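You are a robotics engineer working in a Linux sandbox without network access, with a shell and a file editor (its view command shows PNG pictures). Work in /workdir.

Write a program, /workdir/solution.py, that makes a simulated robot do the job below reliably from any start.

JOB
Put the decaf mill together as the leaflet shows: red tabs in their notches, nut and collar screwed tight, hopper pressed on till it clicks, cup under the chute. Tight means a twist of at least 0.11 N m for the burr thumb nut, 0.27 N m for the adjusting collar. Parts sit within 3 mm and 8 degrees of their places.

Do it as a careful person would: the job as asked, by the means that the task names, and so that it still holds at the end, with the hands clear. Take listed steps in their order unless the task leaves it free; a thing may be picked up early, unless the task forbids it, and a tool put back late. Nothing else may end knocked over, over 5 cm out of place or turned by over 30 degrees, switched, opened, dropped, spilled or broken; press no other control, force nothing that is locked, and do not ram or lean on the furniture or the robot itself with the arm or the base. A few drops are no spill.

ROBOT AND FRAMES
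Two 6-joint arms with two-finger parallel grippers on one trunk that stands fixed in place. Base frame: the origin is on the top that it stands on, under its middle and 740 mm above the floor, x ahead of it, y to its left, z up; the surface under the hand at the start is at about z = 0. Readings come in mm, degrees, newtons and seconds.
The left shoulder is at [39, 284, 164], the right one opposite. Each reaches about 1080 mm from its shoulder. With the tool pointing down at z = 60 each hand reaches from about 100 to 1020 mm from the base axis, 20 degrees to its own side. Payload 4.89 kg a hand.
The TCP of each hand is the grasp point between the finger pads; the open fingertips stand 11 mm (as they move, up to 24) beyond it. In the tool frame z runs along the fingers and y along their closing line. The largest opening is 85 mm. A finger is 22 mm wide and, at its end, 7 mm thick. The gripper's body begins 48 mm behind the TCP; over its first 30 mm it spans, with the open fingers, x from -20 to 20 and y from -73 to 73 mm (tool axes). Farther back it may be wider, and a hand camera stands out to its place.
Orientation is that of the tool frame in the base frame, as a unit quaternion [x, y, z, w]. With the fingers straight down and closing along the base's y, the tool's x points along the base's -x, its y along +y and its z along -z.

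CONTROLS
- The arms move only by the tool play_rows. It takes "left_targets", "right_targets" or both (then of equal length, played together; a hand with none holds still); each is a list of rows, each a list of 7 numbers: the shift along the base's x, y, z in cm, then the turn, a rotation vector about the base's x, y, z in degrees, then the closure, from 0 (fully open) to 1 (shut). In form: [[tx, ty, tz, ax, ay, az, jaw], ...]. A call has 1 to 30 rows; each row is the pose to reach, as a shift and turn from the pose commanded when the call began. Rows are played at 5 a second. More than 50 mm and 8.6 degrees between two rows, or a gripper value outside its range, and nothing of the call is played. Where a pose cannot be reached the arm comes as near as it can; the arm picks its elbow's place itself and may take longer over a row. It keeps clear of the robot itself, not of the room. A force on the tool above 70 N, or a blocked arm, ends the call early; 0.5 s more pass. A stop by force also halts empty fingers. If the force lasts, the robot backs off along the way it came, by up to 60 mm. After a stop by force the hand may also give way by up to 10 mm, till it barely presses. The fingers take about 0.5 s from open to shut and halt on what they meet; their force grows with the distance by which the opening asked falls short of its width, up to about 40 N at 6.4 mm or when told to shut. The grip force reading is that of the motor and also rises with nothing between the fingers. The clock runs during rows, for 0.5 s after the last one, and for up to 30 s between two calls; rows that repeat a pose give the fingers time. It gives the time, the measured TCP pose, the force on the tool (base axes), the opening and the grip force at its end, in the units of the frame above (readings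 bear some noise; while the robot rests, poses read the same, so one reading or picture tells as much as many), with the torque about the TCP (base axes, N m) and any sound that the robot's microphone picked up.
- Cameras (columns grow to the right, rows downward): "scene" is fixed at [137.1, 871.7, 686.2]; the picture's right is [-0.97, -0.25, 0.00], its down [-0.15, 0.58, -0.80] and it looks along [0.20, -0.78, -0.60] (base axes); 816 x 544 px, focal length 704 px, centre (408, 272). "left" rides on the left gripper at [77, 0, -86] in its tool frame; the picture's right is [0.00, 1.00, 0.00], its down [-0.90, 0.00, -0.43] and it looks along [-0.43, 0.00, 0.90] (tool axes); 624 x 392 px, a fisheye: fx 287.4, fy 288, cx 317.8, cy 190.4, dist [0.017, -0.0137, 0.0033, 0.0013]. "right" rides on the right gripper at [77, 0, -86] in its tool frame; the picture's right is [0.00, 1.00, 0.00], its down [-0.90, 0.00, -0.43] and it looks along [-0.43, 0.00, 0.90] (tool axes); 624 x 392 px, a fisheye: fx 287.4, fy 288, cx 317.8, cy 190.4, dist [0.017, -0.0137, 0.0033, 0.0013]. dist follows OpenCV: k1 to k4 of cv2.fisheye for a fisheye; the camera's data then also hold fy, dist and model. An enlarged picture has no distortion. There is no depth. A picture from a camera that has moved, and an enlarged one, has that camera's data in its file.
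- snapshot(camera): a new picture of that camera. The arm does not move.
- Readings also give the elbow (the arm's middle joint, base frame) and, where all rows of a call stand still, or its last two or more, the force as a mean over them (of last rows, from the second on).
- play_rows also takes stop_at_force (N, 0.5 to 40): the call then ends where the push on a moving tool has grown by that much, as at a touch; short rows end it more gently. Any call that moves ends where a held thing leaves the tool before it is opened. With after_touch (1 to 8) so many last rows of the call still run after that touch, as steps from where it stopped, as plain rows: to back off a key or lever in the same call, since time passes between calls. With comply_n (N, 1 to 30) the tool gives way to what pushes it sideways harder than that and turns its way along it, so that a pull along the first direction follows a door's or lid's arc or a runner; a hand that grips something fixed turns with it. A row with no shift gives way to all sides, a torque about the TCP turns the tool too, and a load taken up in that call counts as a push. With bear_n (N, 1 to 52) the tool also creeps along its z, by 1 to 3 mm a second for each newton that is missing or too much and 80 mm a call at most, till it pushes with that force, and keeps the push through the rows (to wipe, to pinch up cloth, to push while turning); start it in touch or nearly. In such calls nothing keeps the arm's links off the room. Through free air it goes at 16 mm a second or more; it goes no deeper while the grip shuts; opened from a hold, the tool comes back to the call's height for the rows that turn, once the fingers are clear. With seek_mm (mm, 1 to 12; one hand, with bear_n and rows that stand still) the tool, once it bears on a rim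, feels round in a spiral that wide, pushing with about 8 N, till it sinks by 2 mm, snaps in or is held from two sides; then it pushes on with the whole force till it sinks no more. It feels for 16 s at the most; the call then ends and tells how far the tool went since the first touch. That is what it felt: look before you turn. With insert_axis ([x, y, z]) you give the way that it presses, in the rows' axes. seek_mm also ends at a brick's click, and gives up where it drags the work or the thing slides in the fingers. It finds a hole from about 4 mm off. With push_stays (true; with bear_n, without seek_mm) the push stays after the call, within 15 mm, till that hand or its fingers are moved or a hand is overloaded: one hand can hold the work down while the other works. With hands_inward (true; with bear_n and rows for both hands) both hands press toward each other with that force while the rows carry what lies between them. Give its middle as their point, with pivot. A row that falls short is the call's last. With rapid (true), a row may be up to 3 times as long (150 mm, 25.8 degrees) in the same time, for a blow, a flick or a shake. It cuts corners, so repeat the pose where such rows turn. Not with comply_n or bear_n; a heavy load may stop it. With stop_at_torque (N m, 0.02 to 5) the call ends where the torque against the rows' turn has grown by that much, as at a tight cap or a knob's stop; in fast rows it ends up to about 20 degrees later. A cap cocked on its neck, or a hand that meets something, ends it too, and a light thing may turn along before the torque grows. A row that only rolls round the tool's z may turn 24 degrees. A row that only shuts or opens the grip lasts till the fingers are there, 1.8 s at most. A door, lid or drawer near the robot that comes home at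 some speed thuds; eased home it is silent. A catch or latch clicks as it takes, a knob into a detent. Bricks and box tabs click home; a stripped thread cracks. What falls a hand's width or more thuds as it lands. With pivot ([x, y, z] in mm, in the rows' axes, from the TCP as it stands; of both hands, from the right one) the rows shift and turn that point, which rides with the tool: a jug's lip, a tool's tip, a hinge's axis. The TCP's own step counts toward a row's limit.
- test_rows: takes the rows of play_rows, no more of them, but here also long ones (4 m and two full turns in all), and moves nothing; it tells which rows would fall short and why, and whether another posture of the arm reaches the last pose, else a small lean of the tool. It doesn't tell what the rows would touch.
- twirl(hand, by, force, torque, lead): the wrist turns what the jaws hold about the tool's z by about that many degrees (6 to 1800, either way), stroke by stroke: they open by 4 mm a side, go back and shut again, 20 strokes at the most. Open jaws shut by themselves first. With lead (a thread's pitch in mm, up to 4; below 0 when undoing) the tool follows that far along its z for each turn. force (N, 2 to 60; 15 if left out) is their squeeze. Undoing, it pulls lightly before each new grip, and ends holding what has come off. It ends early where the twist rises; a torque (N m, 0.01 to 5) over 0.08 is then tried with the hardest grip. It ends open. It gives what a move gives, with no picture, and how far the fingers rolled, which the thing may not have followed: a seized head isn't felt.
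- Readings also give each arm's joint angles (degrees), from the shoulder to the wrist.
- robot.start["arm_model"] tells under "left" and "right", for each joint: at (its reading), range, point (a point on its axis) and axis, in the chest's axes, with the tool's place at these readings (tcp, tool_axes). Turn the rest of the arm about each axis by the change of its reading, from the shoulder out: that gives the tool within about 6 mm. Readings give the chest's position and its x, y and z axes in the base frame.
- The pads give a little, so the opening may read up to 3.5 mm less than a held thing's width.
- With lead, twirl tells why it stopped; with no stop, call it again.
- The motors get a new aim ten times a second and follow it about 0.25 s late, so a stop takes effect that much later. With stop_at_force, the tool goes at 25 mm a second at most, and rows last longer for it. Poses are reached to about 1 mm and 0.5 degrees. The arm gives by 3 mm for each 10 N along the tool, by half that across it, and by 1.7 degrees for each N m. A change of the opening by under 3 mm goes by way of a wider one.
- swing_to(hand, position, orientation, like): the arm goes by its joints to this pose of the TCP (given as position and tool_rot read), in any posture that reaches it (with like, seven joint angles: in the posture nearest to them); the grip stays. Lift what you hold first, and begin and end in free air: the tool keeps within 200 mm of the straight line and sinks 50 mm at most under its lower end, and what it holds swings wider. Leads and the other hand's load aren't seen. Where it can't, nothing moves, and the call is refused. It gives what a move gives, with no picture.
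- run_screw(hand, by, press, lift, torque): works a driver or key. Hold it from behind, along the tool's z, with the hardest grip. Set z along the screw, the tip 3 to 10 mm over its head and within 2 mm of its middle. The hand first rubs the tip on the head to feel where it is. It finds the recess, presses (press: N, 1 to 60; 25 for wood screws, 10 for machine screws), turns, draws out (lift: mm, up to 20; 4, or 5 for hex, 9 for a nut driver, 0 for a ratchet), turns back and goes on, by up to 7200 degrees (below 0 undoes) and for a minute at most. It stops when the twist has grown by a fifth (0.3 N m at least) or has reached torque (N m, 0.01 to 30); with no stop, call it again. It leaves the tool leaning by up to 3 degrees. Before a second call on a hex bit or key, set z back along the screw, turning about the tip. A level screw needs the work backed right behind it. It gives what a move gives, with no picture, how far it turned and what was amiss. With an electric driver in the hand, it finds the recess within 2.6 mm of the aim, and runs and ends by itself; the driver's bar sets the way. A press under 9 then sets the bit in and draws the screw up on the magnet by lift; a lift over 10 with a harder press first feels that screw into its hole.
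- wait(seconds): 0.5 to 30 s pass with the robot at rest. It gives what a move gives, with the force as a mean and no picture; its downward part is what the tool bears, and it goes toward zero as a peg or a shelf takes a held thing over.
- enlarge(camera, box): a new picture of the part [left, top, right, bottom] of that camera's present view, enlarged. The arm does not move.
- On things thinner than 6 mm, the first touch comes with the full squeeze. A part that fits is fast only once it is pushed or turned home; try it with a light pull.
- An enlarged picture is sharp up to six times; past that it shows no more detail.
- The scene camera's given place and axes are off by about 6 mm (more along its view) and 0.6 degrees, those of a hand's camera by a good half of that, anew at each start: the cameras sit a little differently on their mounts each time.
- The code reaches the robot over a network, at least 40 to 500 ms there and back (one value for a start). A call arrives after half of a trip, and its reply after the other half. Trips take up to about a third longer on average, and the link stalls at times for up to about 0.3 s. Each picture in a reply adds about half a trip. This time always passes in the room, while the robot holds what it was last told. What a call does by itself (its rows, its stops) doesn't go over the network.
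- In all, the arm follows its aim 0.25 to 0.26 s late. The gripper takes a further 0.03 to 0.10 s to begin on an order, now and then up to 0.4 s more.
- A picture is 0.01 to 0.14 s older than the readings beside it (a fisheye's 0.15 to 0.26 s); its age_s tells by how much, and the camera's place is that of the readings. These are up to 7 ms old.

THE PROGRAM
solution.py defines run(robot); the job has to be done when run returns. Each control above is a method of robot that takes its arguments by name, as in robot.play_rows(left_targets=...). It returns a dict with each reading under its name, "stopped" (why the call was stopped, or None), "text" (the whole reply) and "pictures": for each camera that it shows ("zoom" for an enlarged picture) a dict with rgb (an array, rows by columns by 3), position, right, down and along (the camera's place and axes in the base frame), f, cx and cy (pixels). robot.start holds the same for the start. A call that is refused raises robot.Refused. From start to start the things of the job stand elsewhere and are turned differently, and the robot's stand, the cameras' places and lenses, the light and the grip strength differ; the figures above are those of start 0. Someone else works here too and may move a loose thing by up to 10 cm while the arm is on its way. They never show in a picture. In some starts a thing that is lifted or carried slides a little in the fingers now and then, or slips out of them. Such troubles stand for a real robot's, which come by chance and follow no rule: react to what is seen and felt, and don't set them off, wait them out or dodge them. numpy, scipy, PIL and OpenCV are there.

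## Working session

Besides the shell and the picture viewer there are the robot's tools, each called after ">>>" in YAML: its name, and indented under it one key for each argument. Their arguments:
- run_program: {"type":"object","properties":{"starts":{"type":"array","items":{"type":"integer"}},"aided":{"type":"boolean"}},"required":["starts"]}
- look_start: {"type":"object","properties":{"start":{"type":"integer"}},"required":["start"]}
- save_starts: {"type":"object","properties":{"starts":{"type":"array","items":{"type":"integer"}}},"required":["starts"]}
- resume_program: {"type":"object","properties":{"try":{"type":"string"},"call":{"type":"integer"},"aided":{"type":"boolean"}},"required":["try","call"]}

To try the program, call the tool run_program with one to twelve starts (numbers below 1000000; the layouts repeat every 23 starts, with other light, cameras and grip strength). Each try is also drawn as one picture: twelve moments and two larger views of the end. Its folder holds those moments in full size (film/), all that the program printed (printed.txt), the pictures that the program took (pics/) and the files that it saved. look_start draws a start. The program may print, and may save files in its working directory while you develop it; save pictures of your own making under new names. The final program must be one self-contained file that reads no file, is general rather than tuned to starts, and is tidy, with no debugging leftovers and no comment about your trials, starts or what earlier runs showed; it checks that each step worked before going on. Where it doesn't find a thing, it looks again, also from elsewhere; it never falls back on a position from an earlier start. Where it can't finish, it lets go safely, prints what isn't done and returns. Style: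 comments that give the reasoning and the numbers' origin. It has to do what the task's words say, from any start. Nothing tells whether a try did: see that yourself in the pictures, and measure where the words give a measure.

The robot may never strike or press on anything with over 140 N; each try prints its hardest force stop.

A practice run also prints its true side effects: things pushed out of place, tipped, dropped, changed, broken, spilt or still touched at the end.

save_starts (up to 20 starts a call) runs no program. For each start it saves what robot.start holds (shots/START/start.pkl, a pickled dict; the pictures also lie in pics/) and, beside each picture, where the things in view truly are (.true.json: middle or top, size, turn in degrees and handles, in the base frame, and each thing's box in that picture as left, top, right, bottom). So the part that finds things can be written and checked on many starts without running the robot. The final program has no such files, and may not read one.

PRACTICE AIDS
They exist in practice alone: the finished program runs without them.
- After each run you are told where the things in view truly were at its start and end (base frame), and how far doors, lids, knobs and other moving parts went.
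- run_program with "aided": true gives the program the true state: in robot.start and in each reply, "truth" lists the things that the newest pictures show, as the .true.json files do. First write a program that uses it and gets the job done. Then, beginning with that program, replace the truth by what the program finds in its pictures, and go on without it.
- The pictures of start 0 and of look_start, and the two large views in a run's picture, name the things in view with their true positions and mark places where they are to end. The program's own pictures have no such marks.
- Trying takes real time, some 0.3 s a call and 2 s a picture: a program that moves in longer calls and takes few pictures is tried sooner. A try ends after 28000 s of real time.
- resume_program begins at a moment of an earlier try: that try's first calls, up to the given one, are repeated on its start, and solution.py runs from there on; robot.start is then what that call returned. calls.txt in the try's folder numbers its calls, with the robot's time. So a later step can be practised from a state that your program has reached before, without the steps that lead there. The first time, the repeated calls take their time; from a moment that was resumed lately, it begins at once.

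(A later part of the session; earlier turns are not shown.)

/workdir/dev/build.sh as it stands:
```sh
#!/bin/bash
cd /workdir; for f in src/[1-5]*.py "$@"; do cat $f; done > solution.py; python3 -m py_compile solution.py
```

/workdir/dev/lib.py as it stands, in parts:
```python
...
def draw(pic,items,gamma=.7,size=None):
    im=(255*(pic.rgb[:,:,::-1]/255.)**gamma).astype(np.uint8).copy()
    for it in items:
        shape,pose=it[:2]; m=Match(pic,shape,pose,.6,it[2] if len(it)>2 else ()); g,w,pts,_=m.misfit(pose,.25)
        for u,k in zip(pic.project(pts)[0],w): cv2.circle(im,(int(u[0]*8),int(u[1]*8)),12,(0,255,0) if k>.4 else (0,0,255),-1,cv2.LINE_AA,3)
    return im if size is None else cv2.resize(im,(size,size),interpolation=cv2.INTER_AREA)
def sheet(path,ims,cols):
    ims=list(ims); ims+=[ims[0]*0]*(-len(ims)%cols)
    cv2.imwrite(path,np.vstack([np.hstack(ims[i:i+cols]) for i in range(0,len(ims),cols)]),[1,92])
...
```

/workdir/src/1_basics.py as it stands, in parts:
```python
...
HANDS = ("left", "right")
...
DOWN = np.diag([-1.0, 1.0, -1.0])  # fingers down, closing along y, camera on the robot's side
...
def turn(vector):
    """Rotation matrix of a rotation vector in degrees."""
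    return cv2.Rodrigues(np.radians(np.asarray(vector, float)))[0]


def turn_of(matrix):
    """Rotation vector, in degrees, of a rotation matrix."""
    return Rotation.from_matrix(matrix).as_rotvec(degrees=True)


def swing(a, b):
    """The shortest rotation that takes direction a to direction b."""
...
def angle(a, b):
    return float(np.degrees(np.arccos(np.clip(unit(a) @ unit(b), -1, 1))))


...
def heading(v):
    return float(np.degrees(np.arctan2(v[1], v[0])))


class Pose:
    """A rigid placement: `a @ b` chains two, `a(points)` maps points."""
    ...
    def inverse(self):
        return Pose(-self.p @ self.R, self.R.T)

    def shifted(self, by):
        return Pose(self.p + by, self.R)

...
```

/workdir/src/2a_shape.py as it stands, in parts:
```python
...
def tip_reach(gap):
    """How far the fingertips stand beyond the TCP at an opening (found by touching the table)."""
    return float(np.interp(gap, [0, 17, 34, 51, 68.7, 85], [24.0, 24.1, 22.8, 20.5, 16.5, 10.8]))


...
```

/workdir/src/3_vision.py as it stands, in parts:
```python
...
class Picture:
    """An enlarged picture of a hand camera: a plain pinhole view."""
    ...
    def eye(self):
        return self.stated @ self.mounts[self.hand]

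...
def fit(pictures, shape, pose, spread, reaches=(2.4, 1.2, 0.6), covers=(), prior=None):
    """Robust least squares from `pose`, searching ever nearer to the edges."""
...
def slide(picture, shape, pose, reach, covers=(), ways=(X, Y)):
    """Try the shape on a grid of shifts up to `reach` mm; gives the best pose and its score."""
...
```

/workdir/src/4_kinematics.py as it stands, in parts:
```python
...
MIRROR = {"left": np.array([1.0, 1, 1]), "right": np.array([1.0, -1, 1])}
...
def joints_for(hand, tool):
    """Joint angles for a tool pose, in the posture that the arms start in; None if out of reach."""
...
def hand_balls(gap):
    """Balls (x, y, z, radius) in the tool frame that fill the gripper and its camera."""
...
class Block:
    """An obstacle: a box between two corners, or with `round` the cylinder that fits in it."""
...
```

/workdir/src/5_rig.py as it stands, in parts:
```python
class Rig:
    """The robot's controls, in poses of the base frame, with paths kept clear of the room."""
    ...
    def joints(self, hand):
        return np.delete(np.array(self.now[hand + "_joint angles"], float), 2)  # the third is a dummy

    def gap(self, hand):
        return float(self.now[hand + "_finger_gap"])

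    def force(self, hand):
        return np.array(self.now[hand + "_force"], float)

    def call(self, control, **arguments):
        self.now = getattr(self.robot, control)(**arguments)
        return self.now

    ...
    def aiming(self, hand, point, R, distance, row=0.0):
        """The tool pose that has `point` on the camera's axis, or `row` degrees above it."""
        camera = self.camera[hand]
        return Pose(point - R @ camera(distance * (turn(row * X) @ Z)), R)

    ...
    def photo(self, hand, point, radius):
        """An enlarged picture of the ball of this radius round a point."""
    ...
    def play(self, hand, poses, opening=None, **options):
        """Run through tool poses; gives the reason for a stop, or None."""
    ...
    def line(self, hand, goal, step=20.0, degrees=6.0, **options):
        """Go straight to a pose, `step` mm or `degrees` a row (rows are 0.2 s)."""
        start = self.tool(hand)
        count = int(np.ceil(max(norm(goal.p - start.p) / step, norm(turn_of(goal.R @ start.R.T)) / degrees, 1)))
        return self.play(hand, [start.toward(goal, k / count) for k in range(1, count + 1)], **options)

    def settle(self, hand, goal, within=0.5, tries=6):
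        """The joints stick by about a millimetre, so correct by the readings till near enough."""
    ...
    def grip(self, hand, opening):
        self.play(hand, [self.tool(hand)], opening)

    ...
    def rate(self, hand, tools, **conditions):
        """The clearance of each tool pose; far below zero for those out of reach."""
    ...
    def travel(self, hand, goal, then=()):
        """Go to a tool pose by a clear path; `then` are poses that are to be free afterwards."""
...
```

```bash
cd /workdir && cat > dev/j1.py <<'E'
def upright(yaw):
    """The tool pointing down, rolled by `yaw` about the vertical."""
    return turn(yaw * Z) @ DOWN


class Job:
    def __init__(self, robot):
        self.rig = Rig(robot)
        self.at = {}  # name: pose of the foot of each thing that stands on the table
        self.fitted = []  # parts on the mill
        self.calibrated = set()

    def note(self, name, pose):
        self.at[name] = pose
        if name == "mill":
            blocks = [Block(pose, *box) for box in (PLATE, BODY, CHUTE)]
            blocks += [Block(pose, (-r, -r, 100), (r, r, z), round=True) for r, z in ((28, 136), (4, 167))]
            blocks += [self.block(part, self.place_of(part)) for part in self.fitted]
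        else:
            blocks = [self.block(name, pose)]
        self.rig.room[name] = blocks

    @staticmethod
    def block(name, pose):
        shape = PARTS[name].shape
        return Block(pose, (-shape.radius, -shape.radius, 0), (shape.radius, shape.radius, shape.height), round=True)

    def place_of(self, name):
        return self.at["mill"] @ Pose((HOLDER * (name == "cup"), 0, PARTS[name].seat))

    def stack(self):
        return [(PARTS[name].shape, self.place_of(name)) for name in self.fitted]

    def effort(self, hand, tools):
        present = self.rig.joints(hand)
        found = [joints_for(hand, tool) for tool in tools]
        return np.array([999 if q is None else np.abs(q - present) @ [1, 1, 1, 0.5, 0.5, 0.3] for q in found])

    def calibrate(self, hand):
        rig, mill = self.rig, self.at["mill"]
        point, fits = mill(148 * Z), []
        yaws = np.arange(-180, 180, 30)
        base = [rig.aiming(hand, point, upright(y), 185) for y in yaws]
        good = yaws[rig.rate(hand, base, partner=False) > 20]
        q6 = np.array([joints_for(hand, rig.aiming(hand, point, upright(y), 185))[5] for y in good])
        picks = [good[np.argmin(np.abs(q6 - want))] for want in (0, 100, -100)]
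        views = [(picks[0], 25, 230), (picks[0], 0, 170), (picks[1], 0, 200), (picks[2], 0, 200), (picks[0], -20, 190)]
        for yaw, pitch, distance in views:
            tool = rig.aiming(hand, point, upright(yaw) @ turn(pitch * Y), distance)
            if rig.rate(hand, [tool], partner=False)[0] < 15:
                print('skip view', yaw, pitch)
                continue
            rig.travel(hand, tool)
            picture = rig.photo(hand, point, 42)
            rough = slide(picture, SEAT, mill, 10, ways=picture.eye.R.T[:2])[0]
            fits.append(fit([picture], SEAT, rough, [3, 3, 3, 0.01, 0.01, 0.01], (1.5, 1, 0.6)))
        fits[0].pose = Pose(fits[0].pose.p * [1, 1, 0], fits[0].pose.R)
        pose = calibrate(fits, [10, 10, 0.5, 0.01, 0.01, 0.01])
        final = fit([f.matches[0].picture for f in fits], SEAT, pose, [2, 2, 1, 0.01, 0.01, 3], (1, 0.6))
        print('calib', hand, [round(f.support, 2) for f in fits], round(final.support, 2), pose.p, heading(final.pose.R[:, 0]), rig.mounts[hand].p, turn_of(rig.mounts[hand].R))
        self.note("mill", final.pose)
        self.calibrated.add(hand)

    def grasp_pose(self, name, yaw):
        part, pose = PARTS[name], self.at[name]
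        return Pose(pose((part.tips + tip_reach(part.width)) * Z), swing(Z, pose.axis) @ upright(yaw))

    def opening_for(self, name):
        return min(PARTS[name].width + 13, 85)

    def plan_grasp(self, name, hands=HANDS, keep=None):
        rig, part = self.rig, PARTS[name]
        balls = hand_balls(self.opening_for(name))
        yaws, best = np.arange(-180, 180, 15), (-np.inf, None, None)
        grasps = [self.grasp_pose(name, yaw) for yaw in yaws]
        for hand in hands:
            room = np.min([rig.rate(hand, [g.shifted(-rise * g.axis) for g in grasps], carried=balls, ignore=(name,),
                                    partner=False, floor=-50) for rise in (0, 20, 45, 75)], axis=0)
            lowest = np.array([(g(balls[:, :3])[:, 2] - balls[:, 3]).min() for g in grasps])
            roll = np.array([abs(q[5]) if (q := joints_for(hand, g)) is not None else 0 for g in grasps])
            score = np.minimum(room, 16) + 4 * np.minimum(lowest - 2, 0) - roll / 60
            score += 3 * np.tanh(self.at[name].p[1] * MIRROR[hand][1] / 100)
            if keep is not None:
                score += 3 * (yaws == keep)
            if score.max() > best[0]:
                best = score.max(), hand, yaws[score.argmax()], room[score.argmax()], lowest[score.argmax()]
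        print('grasp', name, best)
        return best[1:3]

    def look_at_part(self, hand, name, pictures):
        part, pose = PARTS[name], self.at[name]
        picture = self.rig.photo(hand, pose(Z * part.shape.height / 2), np.hypot(part.shape.radius, part.shape.height / 2) + 12)
        pictures.append(picture)
        rough = slide(picture, part.shape, pose, 7 if len(pictures) == 1 else 3)[0]
        found = fit(pictures, part.shape, rough, [5, 5, 1 if len(pictures) == 1 else 3, 5, 5, 0.01])
        print(' look', name, found.pose.p, round(angle(found.pose.axis, Z), 1), 'sup', round(found.support, 2))
        self.note(name, found.pose)
        KEEP.append((name, 'table', picture, found.pose))

    def pick(self, name):
        rig, part = self.rig, PARTS[name]
        hand, yaw = self.plan_grasp(name)
        if hand not in self.calibrated:
            self.calibrate(hand)
        pictures, middle = [], self.at[name](Z * part.shape.height / 2)
        turns = [(t, d) for t in (-120, -90, -60, 60, 90, 120) for d in (185, 240)]
        views = [rig.aiming(hand, middle, upright(yaw + t), d) for t, d in turns]
        score = np.minimum(rig.rate(hand, views, partner=False), 20) - self.effort(hand, views) / 30 - np.array([d / 30 + abs(abs(t) - 90) / 30 for t, d in turns])
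        rig.grip(hand, self.opening_for(name))
        rig.travel(hand, views[score.argmax()])
        self.look_at_part(hand, name, pictures)
        hand, yaw = self.plan_grasp(name, [hand], yaw)
        rise = part.shape.height - part.tips + 30
        grasp = self.grasp_pose(name, yaw)
        rig.travel(hand, grasp.shifted(-rise * grasp.axis), [grasp])
        self.look_at_part(hand, name, pictures)
        grasp = self.grasp_pose(name, yaw)
        above = grasp.shifted(-(rise - 22) * grasp.axis)
        rig.line(hand, above, step=8)
        rig.settle(hand, above, 0.7)
        stopped = rig.line(hand, grasp, step=4, stop_at_force=5)
        rig.settle(hand, grasp, 0.6, 3)
        rig.grip(hand, 0)
        held = rig.tool(hand).inverse() @ self.at[name]
        print(' shut', stopped, rig.gap(hand), held.p, rig.force(hand))
        held = Pose(held.p * [1, 0, 1], held.R)
        rig.line(hand, grasp.shifted(60 * Z), step=12)
        del rig.room[name], self.at[name]
        self.load(hand, name, held)
        return hand, held

    def load(self, hand, name, held):
        shape = PARTS[name].shape
        size = min(shape.radius, shape.height / 2, 12)
        ring = [((shape.radius - size) * np.cos(a), (shape.radius - size) * np.sin(a), z)
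                for a in np.linspace(0, 2 * np.pi, 10, endpoint=False) for z in (size, shape.height - size)]
        self.rig.load[hand] = np.column_stack([held(ring), np.full(len(ring), size * 1.3)])

    def look_in_hand(self, hand, name, held):
        rig, shape = self.rig, PARTS[name].shape
        picture = rig.photo(hand, (rig.tool(hand) @ held)(Z * shape.height / 2), np.hypot(shape.radius, shape.height / 2) + 8)
        tool = picture.tool
        found = fit([picture], shape, tool @ held, [1, 1, 1, 2, 2, 0.01], (1.5, 1, 0.6))
        seen = tool.inverse() @ found.pose
        print(' in hand', name, held.p, '->', seen.p, seen.axis, 'sup', round(found.support, 2), 'gap', rig.gap(hand))
        KEEP.append((name, 'hand', picture, found.pose))
        return seen

    def look_at_mill(self, hand):
        mill = self.at["mill"]
        picture = self.rig.photo(hand, mill(145 * Z), 42)
        found = fit([picture], SEAT, slide(picture, SEAT, mill, 5, self.stack())[0], [5, 5, 0.3, 0.01, 0.01, 0.3], (1.2, 0.6), self.stack())
        print(' mill', found.pose.p, heading(found.pose.R[:, 0]), 'sup', round(found.support, 2))
        KEEP.append(('mill', tuple(self.fitted), picture, found.pose))
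        self.note("mill", found.pose)

    def top(self):
        return max([167] + [PARTS[n].seat + PARTS[n].shape.height for n in self.fitted])

    def present(self, hand, name, held, yaws=np.arange(-180, 180, 15)):
        """Bring the part over the mill; gives the tool's turn and the part's pose in the hand."""
        rig = self.rig

        def tool_for(yaw, height):
            R = upright(yaw) @ swing(held.axis, -Z)
            return Pose(self.at["mill"](height * Z) - R @ held.p, R)

        hovers = [tool_for(yaw, self.top() + 25) for yaw in yaws]
        views = [h.shifted(-55 * h.R[:, 0] + 15 * Z) for h in hovers]
        room = np.minimum(rig.rate(hand, hovers, partner=False), rig.rate(hand, views, partner=False))
        roll = np.array([abs(q[5]) if (q := joints_for(hand, g)) is not None else 0 for g in hovers])
        best = np.argmax(np.minimum(room, 16) - roll / 30)
        yaw = yaws[best]
        rig.travel(hand, views[best], [hovers[best]])
        self.look_at_mill(hand)
        rig.line(hand, tool_for(yaw, self.top() + 25), step=15)
        held = self.look_in_hand(hand, name, held)
        return (lambda height: tool_for(yaw, height)), held

    def show(self, hand, what):
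        n = self.rig.now
        print(' ', what, n['stopped'], 'p', self.rig.tool(hand).p - self.at['mill'].p, 'F', n[hand + '_force'], 'T', n[hand + '_torque'], 'gap', n[hand + '_finger_gap'], n.get('sound'), n.get('sounds'))

    def lower(self, hand, name, held, **k):
        rig, part = self.rig, PARTS[name]
        tool_for, held = self.present(hand, name, held, **k)
        foot = lambda: (self.at['mill'].inverse() @ rig.tool(hand) @ held).p
        rig.line(hand, tool_for(part.entry + 4), step=8)
        rig.settle(hand, tool_for(part.entry + 3), 0.4)
        print('  foot', foot())
        rig.line(hand, tool_for(part.seat - 4), step=3, stop_at_force=4)
        self.show(hand, 'lowered'); print('  foot', foot())
        return tool_for, held

    def let_go(self, hand, name):
        rig = self.rig
        rig.grip(hand, min(rig.gap(hand) + 8, 85))
        tool = rig.tool(hand)
        rig.load[hand] = np.zeros((0, 4))
        self.fitted.append(name)
        rig.line(hand, Pose([tool.p[0], tool.p[1], self.top() + 24 + 22], tool.R), step=10)
        self.note("mill", self.at["mill"])
        KEEP.append((name, 'on', rig.photo(hand, self.at['mill'](Z * (self.top() - 20)), 55), self.place_of(name)))
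E
cat > dev/harness.py <<'E'


import pickle,os,json,glob,sys,time
np.set_printoptions(precision=2,suppress=True,linewidth=170)
KEEP=[]
SHORT={'decaf mill':'mill','grounds sweeper':'sweeper','cone burr':'cone','burr thumb nut':'nut','ring burr':'ring','adjusting collar':'collar','hopper seal':'seal','small hopper':'hopper','small hopper lid':'lid','grounds cup':'cup','mill leaflet':'leaflet','mill parts board':'b1','mill fittings board':'b2'}
def start_number(): return int(os.getcwd().split('_start')[1].split('_')[0])
def truth_of(n):
    T={}
    for f in glob.glob(f'/workdir/shots/{n%23}/pics/*.true.json'):
        for t in json.load(open(f))['things']:
            if t['name'] in SHORT: T[SHORT[t['name']]]=t
    return T
def flat(o):
    if isinstance(o,Pose): return ('P',o.p,o.R)
    if isinstance(o,Block): return ('B',flat(o.local),o.half,o.round)
    if isinstance(o,dict): return {k:flat(v) for k,v in o.items() if k!='rgb'}
    if isinstance(o,list): return [flat(v) for v in o]
    if isinstance(o,tuple): return ('T',[flat(v) for v in o])
    return o
def unflat(o):
    if isinstance(o,tuple):
        if o[0]=='P': return Pose(o[1],o[2])
        if o[0]=='T': return tuple(unflat(v) for v in o[1])
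        b=Block.__new__(Block); b.local,b.half,b.round=unflat(o[1]),o[2],o[3]; return b
    if isinstance(o,dict): return {k:unflat(v) for k,v in o.items()}
    if isinstance(o,list): return [unflat(v) for v in o]
    return o
class Counting:
    def __init__(s,robot,n=0): s.r,s.n,s.start=robot,n,robot.start
    def __getattr__(s,k):
        f=getattr(s.r,k)
        def g(**a):
            s.n+=1; return f(**a)
        return g
def checkpoint(job,tag,**extra):
    job.rig.call('wait',seconds=.5)
    print(f'== {tag}: call {job.rig.robot.n} t={job.rig.now["clock"]}')
    pickle.dump(flat(dict(job={k:v for k,v in vars(job).items() if k!='rig'},rig={k:v for k,v in vars(job.rig).items() if k not in('robot','now','random')},n=job.rig.robot.n,extra=extra)),open(f'cp_{tag}.pkl','wb'))
    dump()
def dump():
    pickle.dump([(n,w,dict(rgb=p.rgb,position=p.stated.p,right=p.stated.R[:,0],down=p.stated.R[:,1],along=p.stated.R[:,2],f=p.f,cx=p.centre[0]+.5,cy=p.centre[1]+.5),p.hand,flat(p.mounts),flat(p.tool),p.gap,flat(q)) for n,w,p,q in KEEP],open('keep.pkl','wb'))
def restore(robot,path):
    d=unflat(pickle.load(open(path,'rb'))); job=Job.__new__(Job); vars(job).update(d['job']); rig=job.rig=Rig.__new__(Rig); vars(rig).update(d['rig'])
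    rig.robot=Counting(robot,d['n']); rig.now=robot.start; rig.random=np.random.default_rng(0); return job,d['extra']
def true_survey(job):
    T=truth_of(start_number()); O=Pose(); L=T['leaflet']['centre']
    job.rig.room['walls']=[Block(O,(L[0]+112,-2000,-100),(2000,2000,3000)),Block(O,(-2000,-2000,-100),(2000,-670,3000))]
    job.rig.room['leaflet']=[Block(Pose([L[0],L[1],0]),(-100+k*25,-215,0),(100,215,35*k+35)) for k in range(8)]
    m=T['mill']; job.note('mill',Pose([*m['centre'][:2],0],turn((m['yaw']-90)*Z))@Pose([-34,0,0]))
    for n,p in PARTS.items():
        t=T[n]; job.note(n,Pose([*t['centre'][:2],t['foot_top_z'][0]],turn((t['yaw']+90)*Z)))
E
cat > dev/r1.py <<'E'
def run(robot):
    job=Job(Counting(robot)); rig=job.rig; true_survey(job)
    try:
        for name in ('sweeper','cone'):
            hand,held=job.pick(name)
            job.lower(hand,name,held); job.let_go(hand,name); checkpoint(job,name)
        hand,held=job.pick('nut')
        tool_for,held=job.lower(hand,'nut',held); checkpoint(job,'nut_on',hand=hand,held=held)
    finally: dump()
E
cat >> dev/lib.py <<'E'
exec(open('/workdir/dev/harness.py').read())
def kept(run):
    out=[]
    for n,w,d,h,m,t,g,q in pickle.load(open(glob.glob(f'/workdir/runs/{run}*/keep.pkl')[0],'rb')): out.append((n,w,Picture(d,h,unflat(m),unflat(t),g),unflat(q)))
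    return out
def shape_of(n): return SEAT if n=='mill' else PARTS[n].shape
def show_kept(run,sel=lambda n,w:True,cols=6,size=330,marks=True,out='/workdir/view/a.jpg'):
    ims=[]
    for n,w,p,q in kept(run):
        if sel(n,w):
            im=draw(p,[(shape_of(n),q)] if marks else [],size=size); cv2.putText(im,f'{n} {w}'[:30],(3,14),0,.5,(255,255,0),1); ims.append(im)
    sheet(out,ims,cols)
E
dev/build.sh dev/j1.py dev/harness.py dev/r1.py
```

```text
(no output)
```

>>> run_program:
  starts: [14]
  aided: true

```text
start 14: the program crashed; ended at 130 s after 86 calls; force stops 0; side effects: none; picture: runs/011_start14/film.png
truly, at the start (base frame, mm): decaf mill middle [350.0, 0.0, 84.0], turned -102.0 degrees; grounds sweeper middle [141.0, 50.0, 7.0], turned 11.0 degrees; cone burr middle [323.0, 204.0, 17.0], turned 83.0 degrees; ring burr middle [295.0, 263.0, 26.0], turned -176.0 degrees; hopper seal middle [314.0, -130.0, 13.0], turned -35.0 degrees; small hopper lid middle [157.0, -158.0, 14.0], turned 135.0 degrees; grounds cup middle [310.0, -226.0, 36.0], turned 73.0 degrees; burr thumb nut middle [307.0, 101.0, 7.0], turned -101.0 degrees; adjusting collar middle [391.0, 260.0, 17.0], turned -94.0 degrees; small hopper middle [153.0, -36.0, 36.0], turned -94.0 degrees; mill leaflet middle [601.0, 329.0, 133.0], turned -90.0 degrees; mill fittings board middle [340.0, -200.0, 4.0], turned -90.0 degrees; mill parts board middle [340.0, 220.0, 4.0], turned -90.0 degrees
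truly, at the end (base frame, mm): decaf mill middle [350.0, 0.0, 84.0], turned -102.0 degrees; grounds sweeper middle [382.0, -7.0, 132.0], turned -1.0 degrees; cone burr middle [382.0, -7.0, 148.0], turned 88.0 degrees; ring burr middle [296.0, 264.0, 26.0], turned -176.0 degrees; hopper seal middle [314.0, -130.0, 13.0], turned -35.0 degrees; small hopper lid middle [157.0, -158.0, 14.0], turned 135.0 degrees; grounds cup middle [310.0, -226.0, 36.0], turned 73.0 degrees; burr thumb nut middle [335.0, 134.0, 15.0], turned -35.0 degrees; adjusting collar middle [392.0, 261.0, 17.0], turned -94.0 degrees; small hopper middle [153.0, -36.0, 36.0], turned -94.0 degrees; mill parts board middle [341.0, 221.0, 4.0], turned -90.0 degrees; mill fittings board middle [340.0, -200.0, 4.0], turned -90.0 degrees; mill leaflet middle [601.0, 329.0, 133.0], turned -90.0 degrees
32386), 'left', np.int64(-45), np.float64(18.678910741700943), np.float64(11.799999999999999))
 look cone [322.01 202.55   9.34] 0.4 sup 0.6
grasp cone (np.float64(21.419845413146657), 'left', np.int64(-45), np.float64(19.119914208249092), np.float64(13.086413295469091))
 look cone [322.38 203.97   7.16] 1.8 sup 0.48
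 shut None 28.5 [-0.16 -0.92 25.53] [-0.2  0.   2.1]
 mill [382.76  -7.64  -0.74] 167.63574390914593 sup 0.7
 in hand cone [-0.16 -0.   25.53] -> [ 0.43 -0.25 24.37] [ 0.03  0.   -1.  ] sup 0.66 gap 27.8
  foot [  0.46   0.05 169.89]
  lowered stopped in row 3 (left hand): the force on the tool changed by as much as was asked; the commanded pose now lies on the row's line, as far along as the tool got p [  0.14  -0.56 190.64] F [0.4, 0.5, -0.2] T [0.03, -0.01, 0.02] gap 27.8 None None
  foot [  0.76   0.11 166.29]
== cone: call 71 t=107.4
grasp nut (np.float64(17.34480307876615), 'left', np.int64(-90), np.float64(20.476266621455043), np.float64(4.394117647058826))
 look nut [306.21 101.34  -0.23] 2.4 sup 0.72
grasp nut (np.float64(20.364864441351397), 'left', np.int64(-90), np.float64(17.44834222674855), np.float64(3.568529855527023))
 look nut [306.64 100.74  -0.97] 0.8 sup 0.69
 shut None 18.5 [ 0.19 -0.05 27.17] [-0.2 -0.7  0.4]
Traceback (most recent call last):
  File "solution.py", line 1091, in run
    tool_for,held=job.lower(hand,'nut',held); checkpoint(job,'nut_on',hand=hand,held=held)
                  ~~~~~~~~~^^^^^^^^^^^^^^^^^
  File "solution.py", line 1014, in lower
    tool_for, held = self.present(hand, name, held, **k)
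                     ~~~~~~~~~~~~^^^^^^^^^^^^^^^^^^^^^^^
  File "solution.py", line 1002, in present
    rig.travel(hand, views[best], [hovers[best]])
    ~~~~~~~~~~^^^^^^^^^^^^^^^^^^^^^^^^^^^^^^^^^^^
  File "solution.py", line 826, in travel
    self.follow(hand, self.find_path(hand, joints), 30 if len(self.load[hand]) else 42)
    ~~~~~~~~~~~^^^^^^^^^^^^^^^^^^^^^^^^^^^^^^^^^^^^^^^^^^^^^^^^^^^^^^^^^^^^^^^^^^^^^^^^
  File "solution.py", line 789, in follow
    raise Trouble(f"the {hand} arm did not get where it was sent ({stopped})")
<run_path>.Trouble: the left arm did not get where it was sent (stopped in row 9 (left hand): the held thing left the tool; the commanded pose is now the measured one)
```

```bash
cd /workdir && head -20 runs/011_start14/printed.txt | cut -c1-260; tail -22 runs/011_start14/calls.txt | cut -c1-200; python3 - <<'E'
exec(open('/workdir/dev/lib.py').read())
show_kept('011')
E
```

```text
grasp sweeper (np.float64(17.187472213030464), 'left', np.int64(-45), np.float64(16.939134186061175), np.float64(8.287058823529412))
calib left [0.77, 0.61, 0.64, 0.7, 0.48] 0.62 [382.7   -7.82  -0.3 ] 167.65893555481165 [ 1.77 -3.77 -0.78] [ 0.02 -0.01 -0.32]
 look sweeper [140.5   51.45   2.48] 0.4 sup 0.7
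grasp sweeper (np.float64(20.22771563320743), 'left', np.int64(-45), np.float64(17.633396499624745), np.float64(10.61863342684382))
 look sweeper [140.06  50.36   0.53] 1.0 sup 0.55
 shut None 15.7 [ 0.39  0.16 31.57] [ 0.   0.  -0.4]
 mill [382.73  -7.85  -0.75] 167.6472471969573 sup 0.77
 in hand sweeper [ 0.39  0.   31.57] -> [ 0.82 -0.46 31.87] [-0. -0. -1.] sup 0.75 gap 15.1
  foot [ -0.35   0.35 169.98]
  lowered stopped in row 3 (left hand): the force on the tool changed by as much as was asked; the commanded pose now lies on the row's line, as far along as the tool got p [  1.17  -0.35 198.65] F [-0.3, -0.2, 1.0] T [0.03, 0.01, -0.03] gap 15.1 None None
  foot [ -0.41   0.14 166.78]
== sweeper: call 39 t=64.0
grasp cone (np.float64(18.42039075232386), 'left', np.int64(-45), np.float64(18.678910741700943), np.float64(11.799999999999999))
 look cone [322.01 202.55   9.34] 0.4 sup 0.6
grasp cone (np.float64(21.419845413146657), 'left', np.int64(-45), np.float64(19.119914208249092), np.float64(13.086413295469091))
 look cone [322.38 203.97   7.16] 1.8 sup 0.48
 shut None 28.5 [-0.16 -0.92 25.53] [-0.2  0.   2.1]
 mill [382.76  -7.64  -0.74] 167.63574390914593 sup 0.7
 in hand cone [-0.16 -0.   25.53] -> [ 0.43 -0.25 24.37] [ 0.03  0.   -1.  ] sup 0.66 gap 27.8
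  foot [  0.46   0.05 169.89]
65 100.6 s play_rows
66 101.6 s play_rows
67 103.0 s play_rows
68 104.2 s play_rows
69 105.7 s play_rows
70 106.0 s enlarge
71 107.4 s wait
72 108.8 s play_rows
73 111.5 s play_rows
74 111.8 s enlarge
75 114.8 s play_rows
76 115.2 s enlarge
77 116.9 s play_rows
78 117.9 s play_rows
79 118.8 s play_rows
80 119.8 s play_rows
81 120.9 s play_rows
82 121.9 s play_rows
83 123.7 s play_rows
84 124.8 s play_rows
85 126.8 s play_rows
86 129.6 s play_rows
```

View /workdir/view/a.jpg

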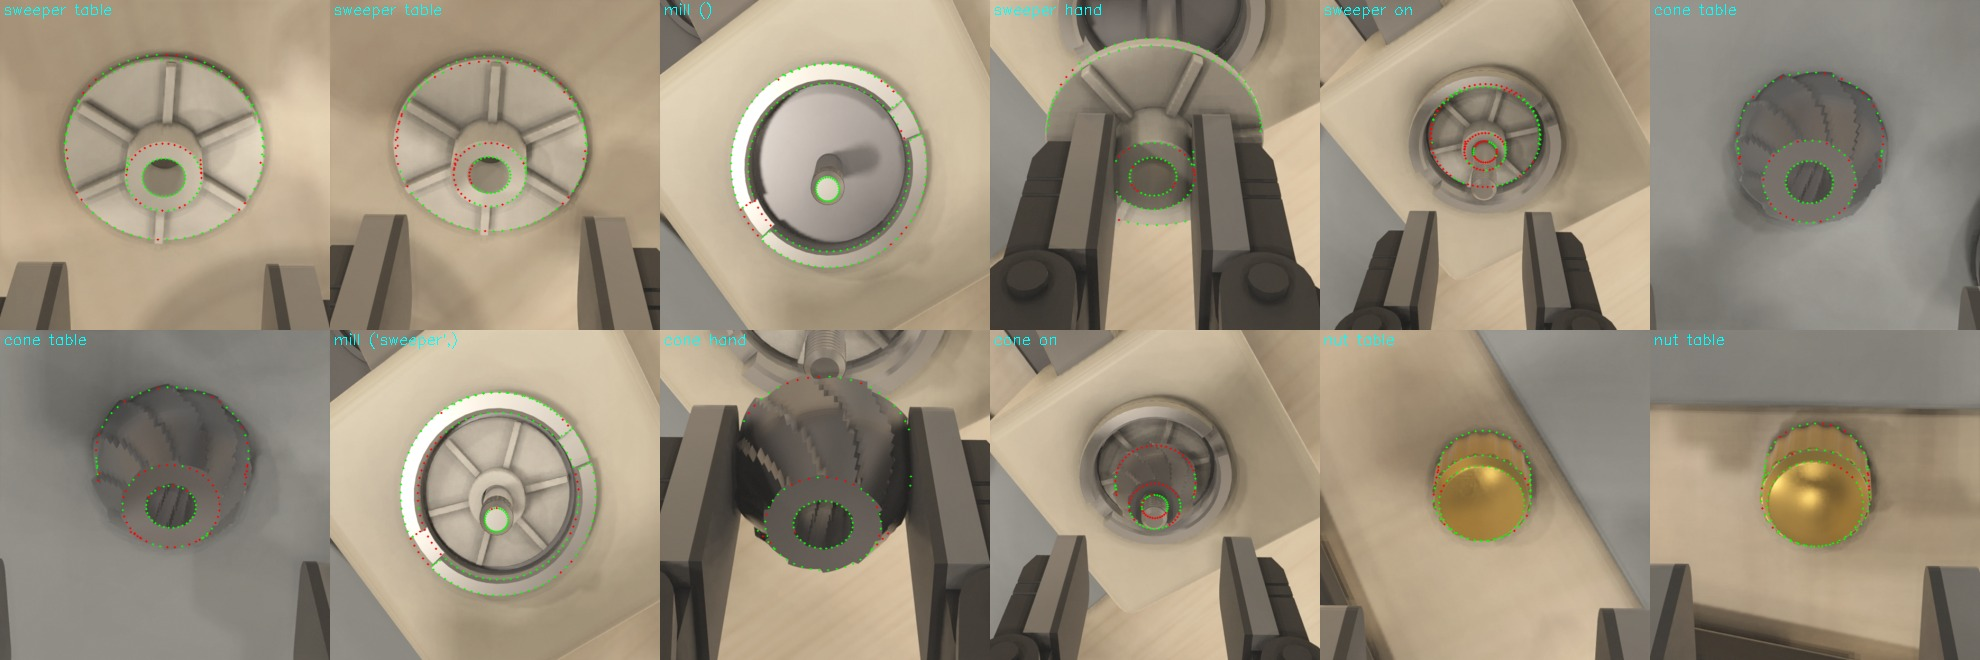

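View /workdir/runs/011_start14/film.png

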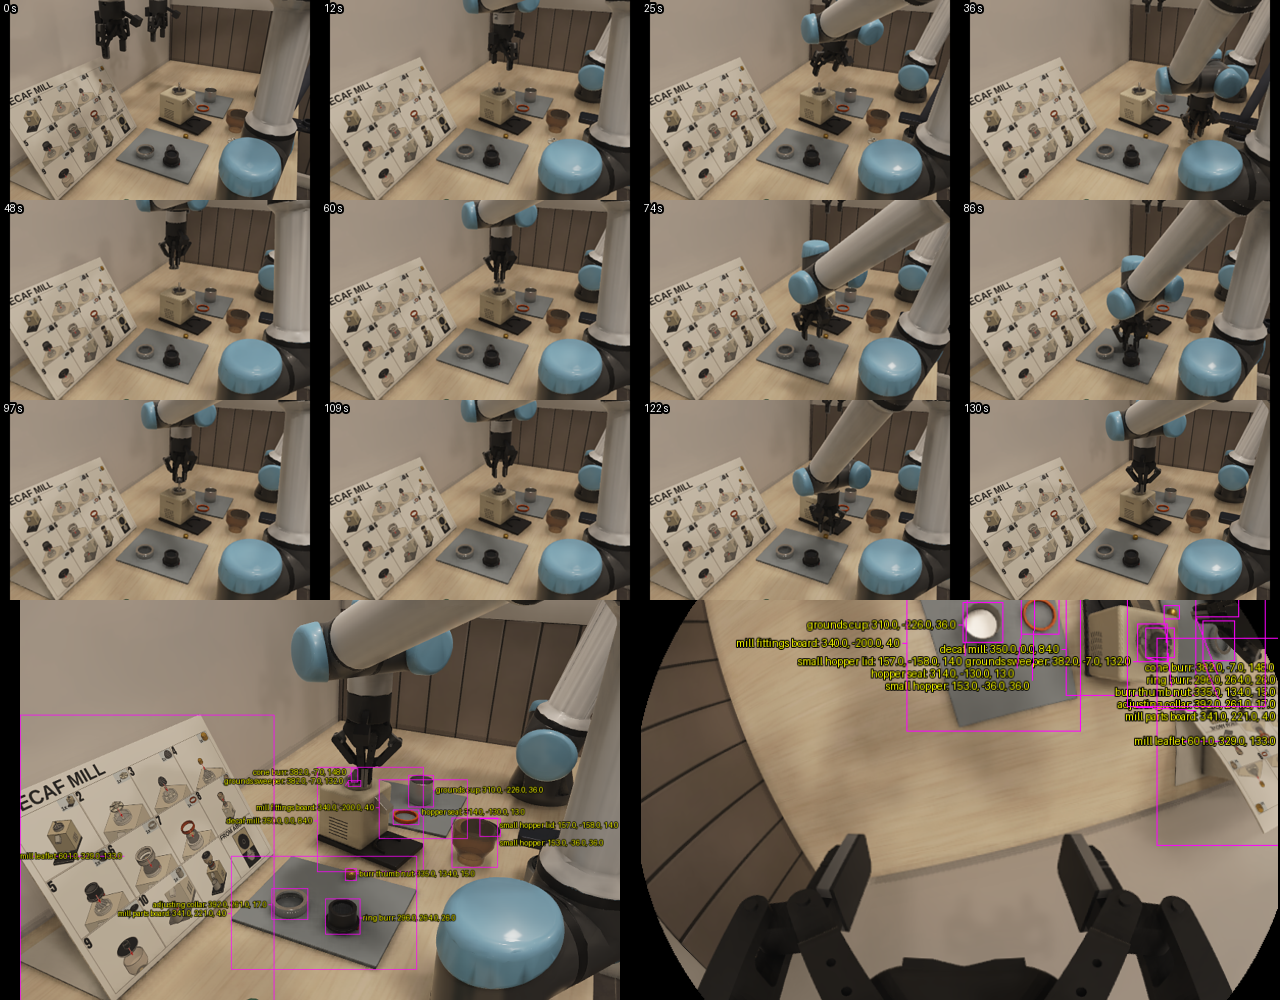

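```bash
cd /workdir && python3 - <<'E'
s=open('dev/j1.py').read()
s=s.replace("""        rig.line(hand, tool_for(part.seat - 4), step=3, stop_at_force=4)
        self.show(hand, 'lowered'); print('  foot', foot())
""","""        rig.line(hand, tool_for(part.seat - 4), step=3, stop_at_force=4)
        self.show(hand, 'lowered'); print('  foot', foot())
        if foot()[2] > part.seat + 2:
            rig.play(hand, [rig.tool(hand)] * 15, bear_n=8)
            self.show(hand, 'borne'); print('  foot', foot()); print(rig.now['text'][:400])
""")
open('dev/j1.py','w').write(s)
E
cat > dev/r1.py <<'E'
def run(robot):
    job,_=restore(robot,'/workdir/runs/011_start14/cp_cone.pkl'); rig=job.rig
    try:
        hand,held=job.pick('nut')
        tool_for,held=job.lower(hand,'nut',held); checkpoint(job,'nut_on',hand=hand,held=held)
        for k in range(4):
            o=rig.call('twirl',hand=hand,by=720,force=25,torque=0.15,lead=1.25); job.show(hand,'twirl'); print(o['text'][:900]); print([ (t['name'],t['centre'],t['yaw']) for t in o['truth'] if 'nut' in t['name']] if 'truth' in o else list(o))
            KEEP.append(('nut','on',rig.photo(hand,job.at['mill'](Z*160),30),job.place_of('nut')))
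            if o['stopped']: break
    finally: dump()
E
dev/build.sh dev/j1.py dev/harness.py dev/r1.py
```

```text
(no output)
```

>>> resume_program:
  try: "011_start14"
  call: 71
  aided: true

```text
start 14: the program crashed; ended at 122 s after 10 calls; force stops 0; side effects: none; picture: runs/012_start14/film.png
truly, at the start (base frame, mm): decaf mill middle [350.0, 0.0, 84.0], turned -102.0 degrees; grounds sweeper middle [141.0, 50.0, 7.0], turned 11.0 degrees; cone burr middle [323.0, 204.0, 17.0], turned 83.0 degrees; ring burr middle [295.0, 263.0, 26.0], turned -176.0 degrees; hopper seal middle [314.0, -130.0, 13.0], turned -35.0 degrees; small hopper lid middle [157.0, -158.0, 14.0], turned 135.0 degrees; grounds cup middle [310.0, -226.0, 36.0], turned 73.0 degrees; burr thumb nut middle [307.0, 101.0, 7.0], turned -101.0 degrees; adjusting collar middle [391.0, 260.0, 17.0], turned -94.0 degrees; small hopper middle [153.0, -36.0, 36.0], turned -94.0 degrees; mill leaflet middle [601.0, 329.0, 133.0], turned -90.0 degrees; mill fittings board middle [340.0, -200.0, 4.0], turned -90.0 degrees; mill parts board middle [340.0, 220.0, 4.0], turned -90.0 degrees
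truly, at the end (base frame, mm): decaf mill middle [350.0, 0.0, 84.0], turned -102.0 degrees; grounds sweeper middle [382.0, -7.0, 132.0], turned -10.0 degrees; cone burr middle [383.0, -8.0, 148.0], turned 89.0 degrees; ring burr middle [295.0, 263.0, 26.0], turned -176.0 degrees; hopper seal middle [314.0, -130.0, 13.0], turned -35.0 degrees; small hopper lid middle [157.0, -158.0, 14.0], turned 135.0 degrees; grounds cup middle [310.0, -226.0, 36.0], turned 73.0 degrees; burr thumb nut middle [283.0, 80.0, 10.0], turned -17.0 degrees; adjusting collar middle [391.0, 260.0, 17.0], turned -94.0 degrees; small hopper middle [153.0, -36.0, 36.0], turned -94.0 degrees; mill parts board middle [340.0, 220.0, 4.0], turned -90.0 degrees; mill fittings board middle [340.0, -200.0, 4.0], turned -90.0 degrees; mill leaflet middle [601.0, 329.0, 133.0], turned -90.0 degrees
grasp nut (np.float64(17.34480307876615), 'left', np.int64(-90), np.float64(20.476266621455043), np.float64(4.394117647058826))
 look nut [306.39 101.13  -0.33] 1.7 sup 0.71
grasp nut (np.float64(20.34717752421369), 'left', np.int64(-90), np.float64(19.87864000862359), np.float64(3.4681937687934776))
 look nut [306.6  101.19  -0.52] 1.7 sup 0.71
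 shut None 18.3 [ 0.33  0.18 27.54] [ 0.2 -0.2  0.1]
Traceback (most recent call last):
  File "solution.py", line 1091, in run
    tool_for,held=job.lower(hand,'nut',held); checkpoint(job,'nut_on',hand=hand,held=held)
                  ~~~~~~~~~^^^^^^^^^^^^^^^^^
  File "solution.py", line 1014, in lower
    tool_for, held = self.present(hand, name, held, **k)
                     ~~~~~~~~~~~~^^^^^^^^^^^^^^^^^^^^^^^
  File "solution.py", line 1002, in present
    rig.travel(hand, views[best], [hovers[best]])
    ~~~~~~~~~~^^^^^^^^^^^^^^^^^^^^^^^^^^^^^^^^^^^
  File "solution.py", line 826, in travel
    self.follow(hand, self.find_path(hand, joints), 30 if len(self.load[hand]) else 42)
    ~~~~~~~~~~~^^^^^^^^^^^^^^^^^^^^^^^^^^^^^^^^^^^^^^^^^^^^^^^^^^^^^^^^^^^^^^^^^^^^^^^^
  File "solution.py", line 789, in follow
    raise Trouble(f"the {hand} arm did not get where it was sent ({stopped})")
<run_path>.Trouble: the left arm did not get where it was sent (stopped in row 9 (left hand): the held thing left the tool; the commanded pose is now the measured one)
```

```bash
cd /workdir && cat > dev/r1.py <<'E'
def run(robot):
    job,_=restore(robot,'/workdir/runs/011_start14/cp_cone.pkl'); rig=job.rig
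    try:
        hand,held=job.pick('nut')
        for k in range(9):
            job.look_in_hand(hand,'nut',held)
            s=rig.line(hand,rig.tool(hand).shifted(25*Z),step=13); job.show(hand,'up'); print(rig.now['clock'],rig.now[hand+'_grip_force'])
            if s: print(rig.now['text']); break
        print(list(rig.now)); print(rig.now['truth'])
    finally: dump()
E
dev/build.sh dev/j1.py dev/harness.py dev/r1.py
```

```text
(no output)
```

>>> resume_program:
  try: "011_start14"
  call: 71
  aided: true

```text
start 14: the program ran to its end; ended at 138 s after 30 calls; force stops 0; side effects: decaf nut is still touched; picture: runs/013_start14/film.png
truly, at the start (base frame, mm): decaf mill middle [350.0, 0.0, 84.0], turned -102.0 degrees; grounds sweeper middle [141.0, 50.0, 7.0], turned 11.0 degrees; cone burr middle [323.0, 204.0, 17.0], turned 83.0 degrees; ring burr middle [295.0, 263.0, 26.0], turned -176.0 degrees; hopper seal middle [314.0, -130.0, 13.0], turned -35.0 degrees; small hopper lid middle [157.0, -158.0, 14.0], turned 135.0 degrees; grounds cup middle [310.0, -226.0, 36.0], turned 73.0 degrees; burr thumb nut middle [307.0, 101.0, 7.0], turned -101.0 degrees; adjusting collar middle [391.0, 260.0, 17.0], turned -94.0 degrees; small hopper middle [153.0, -36.0, 36.0], turned -94.0 degrees; mill leaflet middle [601.0, 329.0, 133.0], turned -90.0 degrees; mill fittings board middle [340.0, -200.0, 4.0], turned -90.0 degrees; mill parts board middle [340.0, 220.0, 4.0], turned -90.0 degrees
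truly, at the end (base frame, mm): decaf mill middle [350.0, 0.0, 84.0], turned -102.0 degrees; grounds sweeper middle [382.0, -7.0, 132.0], turned -10.0 degrees; cone burr middle [383.0, -8.0, 148.0], turned 89.0 degrees; ring burr middle [295.0, 263.0, 26.0], turned -176.0 degrees; hopper seal middle [314.0, -130.0, 13.0], turned -35.0 degrees; small hopper lid middle [157.0, -158.0, 14.0], turned 135.0 degrees; grounds cup middle [310.0, -226.0, 36.0], turned 73.0 degrees; burr thumb nut middle [306.0, 100.0, 293.0], turned -100.0 degrees; adjusting collar middle [391.0, 260.0, 17.0], turned -94.0 degrees; small hopper middle [153.0, -36.0, 36.0], turned -94.0 degrees; mill parts board middle [340.0, 220.0, 4.0], turned -90.0 degrees; mill fittings board middle [340.0, -200.0, 4.0], turned -90.0 degrees; mill leaflet middle [601.0, 329.0, 133.0], turned -90.0 degrees
.0, -0.6] T [0.02, -0.02, 0.01] gap 18.6 None None
136.2 36.6
 in hand nut [ 0.09  0.   27.27] -> [ 0.04 -0.49 27.97] [ 0.04 -0.01 -1.  ] sup 0.74 gap 18.6
  up None p [-76.76 106.54 312.64] F [0.6, 0.7, -1.0] T [0.01, 0.0, 0.01] gap 18.6 None None
138.0 36.7
['stopped', 'text', 'clock', 'left_position', 'left_tool_rot', 'left_force', 'left_torque', 'left_finger_gap', 'left_grip_force', 'left_joint angles', 'left_elbow', 'right_position', 'right_tool_rot', 'right_force', 'right_torque', 'right_finger_gap', 'right_grip_force', 'right_joint angles', 'right_elbow', "left joints allow a turn about the tool's z of", 'chest position', 'chest axes', 'truth', 'pictures']
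[{'name': 'decaf mill', 'centre': [350.0, 0.0, 84.0], 'size': [110.0, 188.0, 167.0], 'yaw': -102.0, 'tilt': 0, 'foot_top_z': [0.0, 167.0]}, {'name': 'grounds sweeper', 'centre': [382.0, -7.0, 132.0], 'size': [42.0, 40.0, 14.0], 'yaw': -10.0, 'tilt': 0, 'foot_top_z': [125.0, 139.0]}, {'name': 'cone burr', 'centre': [383.0, -8.0, 148.0], 'size': [29.0, 29.0, 18.0], 'yaw': 89.0, 'tilt': 0, 'foot_top_z': [139.0, 157.0]}, {'name': 'ring burr', 'centre': [295.0, 263.0, 26.0], 'size': [55.0, 53.0, 36.0], 'yaw': -176.0, 'tilt': 0, 'foot_top_z': [8.0, 44.0]}, {'name': 'hopper seal', 'centre': [314.0, -130.0, 13.0], 'size': [53.0, 53.0, 9.0], 'yaw': -35.0, 'tilt': 0, 'foot_top_z': [8.0, 17.0]}, {'name': 'small hopper lid', 'centre': [157.0, -158.0, 14.0], 'size': [82.0, 82.0, 27.0], 'yaw': 135.0, 'tilt': 0, 'foot_top_z': [0.0, 27.0]}, {'name': 'grounds cup', 'centre': [310.0, -226.0, 36.0], 'size': [54.0, 54.0, 55.0], 'yaw': 73.0, 'tilt': 0, 'foot_top_z': [8.0, 63.0]}, {'name': 'burr thumb nut', 'centre': [306.0, 100.0, 293.0], 'size': [18.0, 18.0, 14.0], 'yaw': -100.0, 'tilt': 0, 'foot_top_z': [285.0, 300.0]}, {'name': 'adjusting collar', 'centre': [391.0, 260.0, 17.0], 'size': [59.0, 59.0, 18.0], 'yaw': -94.0, 'tilt': 0, 'foot_top_z': [8.0, 26.0]}, {'name': 'small hopper', 'centre': [153.0, -36.0, 36.0], 'size': [77.0, 77.0, 72.0], 'yaw': -94.0, 'tilt': 0, 'foot_top_z': [0.0, 72.0]}, {'name': 'mill parts board', 'centre': [340.0, 220.0, 4.0], 'size': [210.0, 250.0, 8.0], 'yaw': -90.0, 'tilt': 0, 'foot_top_z': [0.0, 8.0]}, {'name': 'mill fittings board', 'centre': [340.0, -200.0, 4.0], 'size': [210.0, 250.0, 8.0], 'yaw': -90.0, 'tilt': 0, 'foot_top_z': [0.0, 8.0]}, {'name': 'mill leaflet', 'centre': [601.0, 329.0, 133.0], 'size': [420.0, 193.0, 265.0], 'yaw': -90.0, 'tilt': 0, 'foot_top_z':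 [0.0, 265.0]}]
```

```bash
cd /workdir && cat > dev/r1.py <<'E'
def run(robot):
    job,_=restore(robot,'/workdir/runs/011_start14/cp_cone.pkl'); rig=job.rig
    try:
        hand,held=job.pick('nut')
        checkpoint(job,'nut_up',hand=hand,held=held)
        play=rig.play
        def p2(h,poses,*a,**k):
            print(h,'rows',[tuple(np.round(p.p).astype(int).tolist())+(round(heading(p.R[:,1])),) for p in poses]); s=play(h,poses,*a,**k); print(s,rig.tool(h).p,rig.now['clock'],rig.gap(h),rig.now['text'][:600]); print([t for t in rig.now['truth'] if 'nut' in t['name']]); return s
        rig.play=p2
        job.present(hand,'nut',held)
    except Trouble as e: print(e)
    finally: dump()
E
dev/build.sh dev/j1.py dev/harness.py dev/r1.py
```

```text
(no output)
```

>>> resume_program:
  try: "011_start14"
  call: 71
  aided: true

```text
start 14: the program ran to its end; ended at 133 s after 20 calls; force stops 0; side effects: decaf nut is still touched; picture: runs/014_start14/film.png
truly, at the start (base frame, mm): decaf mill middle [350.0, 0.0, 84.0], turned -102.0 degrees; grounds sweeper middle [141.0, 50.0, 7.0], turned 11.0 degrees; cone burr middle [323.0, 204.0, 17.0], turned 83.0 degrees; ring burr middle [295.0, 263.0, 26.0], turned -176.0 degrees; hopper seal middle [314.0, -130.0, 13.0], turned -35.0 degrees; small hopper lid middle [157.0, -158.0, 14.0], turned 135.0 degrees; grounds cup middle [310.0, -226.0, 36.0], turned 73.0 degrees; burr thumb nut middle [307.0, 101.0, 7.0], turned -101.0 degrees; adjusting collar middle [391.0, 260.0, 17.0], turned -94.0 degrees; small hopper middle [153.0, -36.0, 36.0], turned -94.0 degrees; mill leaflet middle [601.0, 329.0, 133.0], turned -90.0 degrees; mill fittings board middle [340.0, -200.0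, 4.0], turned -90.0 degrees; mill parts board middle [340.0, 220.0, 4.0], turned -90.0 degrees
truly, at the end (base frame, mm): decaf mill middle [350.0, 0.0, 84.0], turned -102.0 degrees; grounds sweeper middle [382.0, -7.0, 132.0], turned -10.0 degrees; cone burr middle [383.0, -8.0, 148.0], turned 89.0 degrees; ring burr middle [295.0, 263.0, 26.0], turned -176.0 degrees; hopper seal middle [314.0, -130.0, 13.0], turned -35.0 degrees; small hopper lid middle [157.0, -158.0, 14.0], turned 135.0 degrees; grounds cup middle [310.0, -226.0, 36.0], turned 73.0 degrees; burr thumb nut middle [383.0, -8.0, 200.0], turned -55.0 degrees; adjusting collar middle [391.0, 260.0, 17.0], turned -94.0 degrees; small hopper middle [153.0, -36.0, 36.0], turned -94.0 degrees; mill fittings board middle [340.0, -200.0, 4.0], turned -90.0 degrees; mill parts board middle [340.0, 220.0, 4.0], turned -90.0 degrees; mill leaflet middle [601.0, 329.0, 133.0], turned -90.0 degrees
grasp nut (np.float64(17.34480307876615), 'left', np.int64(-90), np.float64(20.476266621455043), np.float64(4.394117647058826))
 look nut [306.59 101.26  -0.54] 1.9 sup 0.72
grasp nut (np.float64(20.35796379493279), 'left', np.int64(-90), np.float64(18.485122796030147), np.float64(3.3029043487513916))
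 look nut [306.58 101.41  -0.43] 2.3 sup 0.71
 shut None 18.3 [-0.13  0.12 28.35] [ 0.5 -0.2 -0.2]
== nut_up: call 87 t=126.3
left rows [(307, 101, 97, 0), (308, 101, 118, 0), (307, 101, 140, 0), (307, 102, 150, 0), (316, 92, 157, 3), (333, 73, 171, 9), (351, 53, 184, 15), (367, 32, 196, 21), (384, 10, 208, 28), (399, -12, 219, 35), (415, -35, 230, 41), (422, -47, 235, 45)]
None [421.6 -48.8 234.7] 129.9 18.3 clock: 129.9
left_position: [421.6, -48.8, 234.7]
left_tool_rot: [0.381, 0.925, 0.001, 0.0]
left_force: [-0.4, 0.1, -0.8]
left_torque: [-0.02, 0.01, 0.01]
left_finger_gap: 18.3
left_grip_force: 37.5
left_joint angles: [39.3, 13.4, 0.0, 91.5, 104.8, 90.1, -5.5]
left_elbow: [130.3, 351.3, 579.1]
right_position: [436.2, -287.7, 400.7]
right_tool_rot: [0.138, 0.99, 0.002, -0.001]
right_force: [1.0, 0.2, -0.1]
right_torque: [0.01, 0.0, -0.01]
right_finger_gap: 85.0
right_grip_force: 0.2
right_joint angles: [-0.4, -15.0, 0.0, 95.0, 79.9, 89.8, 15.5]
right_elbow: [-49.3, -411.7, 574.6]
left joints al
[{'name': 'burr thumb nut', 'centre': [422.0, -49.0, 214.0], 'size': [18.0, 18.0, 14.0], 'yaw': -55.0, 'tilt': 2, 'foot_top_z': [207.0, 222.0]}]
 mill [382.78  -7.81  -0.81] 167.63761336460257 sup 0.73
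left rows [(412, -39, 231, 45), (402, -28, 227, 45), (392, -18, 223, 45), (383, -8, 220, 45)]
None [383.   -7.9 220.1] 132.1 18.3 clock: 132.1
left_position: [383.0, -7.9, 220.1]
left_tool_rot: [0.381, 0.925, 0.001, 0.0]
left_force: [-0.6, -0.3, -0.4]
left_torque: [0.03, 0.0, -0.02]
left_finger_gap: 18.3
left_grip_force: 36.6
left_joint angles: [38.5, 6.4, 0.0, 102.1, 108.5, 90.1, -6.3]
left_elbow: [93.3, 385.1, 584.6]
right_position: [436.2, -287.5, 400.7]
right_tool_rot: [0.138, 0.99, 0.002, -0.001]
right_force: [0.3, -0.4, 1.2]
right_torque: [0.01, 0.0, -0.01]
right_finger_gap: 85.0
right_grip_force: 0.0
right_joint angles: [-0.4, -15.0, 0.0, 95.0, 79.9, 89.8, 15.5]
right_elbow: [-49.3, -411.7, 574.6]
left joints allo
[{'name': 'burr thumb nut', 'centre': [383.0, -8.0, 200.0], 'size': [18.0, 18.0, 14.0], 'yaw': -55.0, 'tilt': 2, 'foot_top_z': [192.0, 207.0]}]
 in hand nut [-0.13  0.   28.35] -> [-0.29 -0.55 28.59] [ 0.05  0.   -1.  ] sup 0.76 gap 18.3
```

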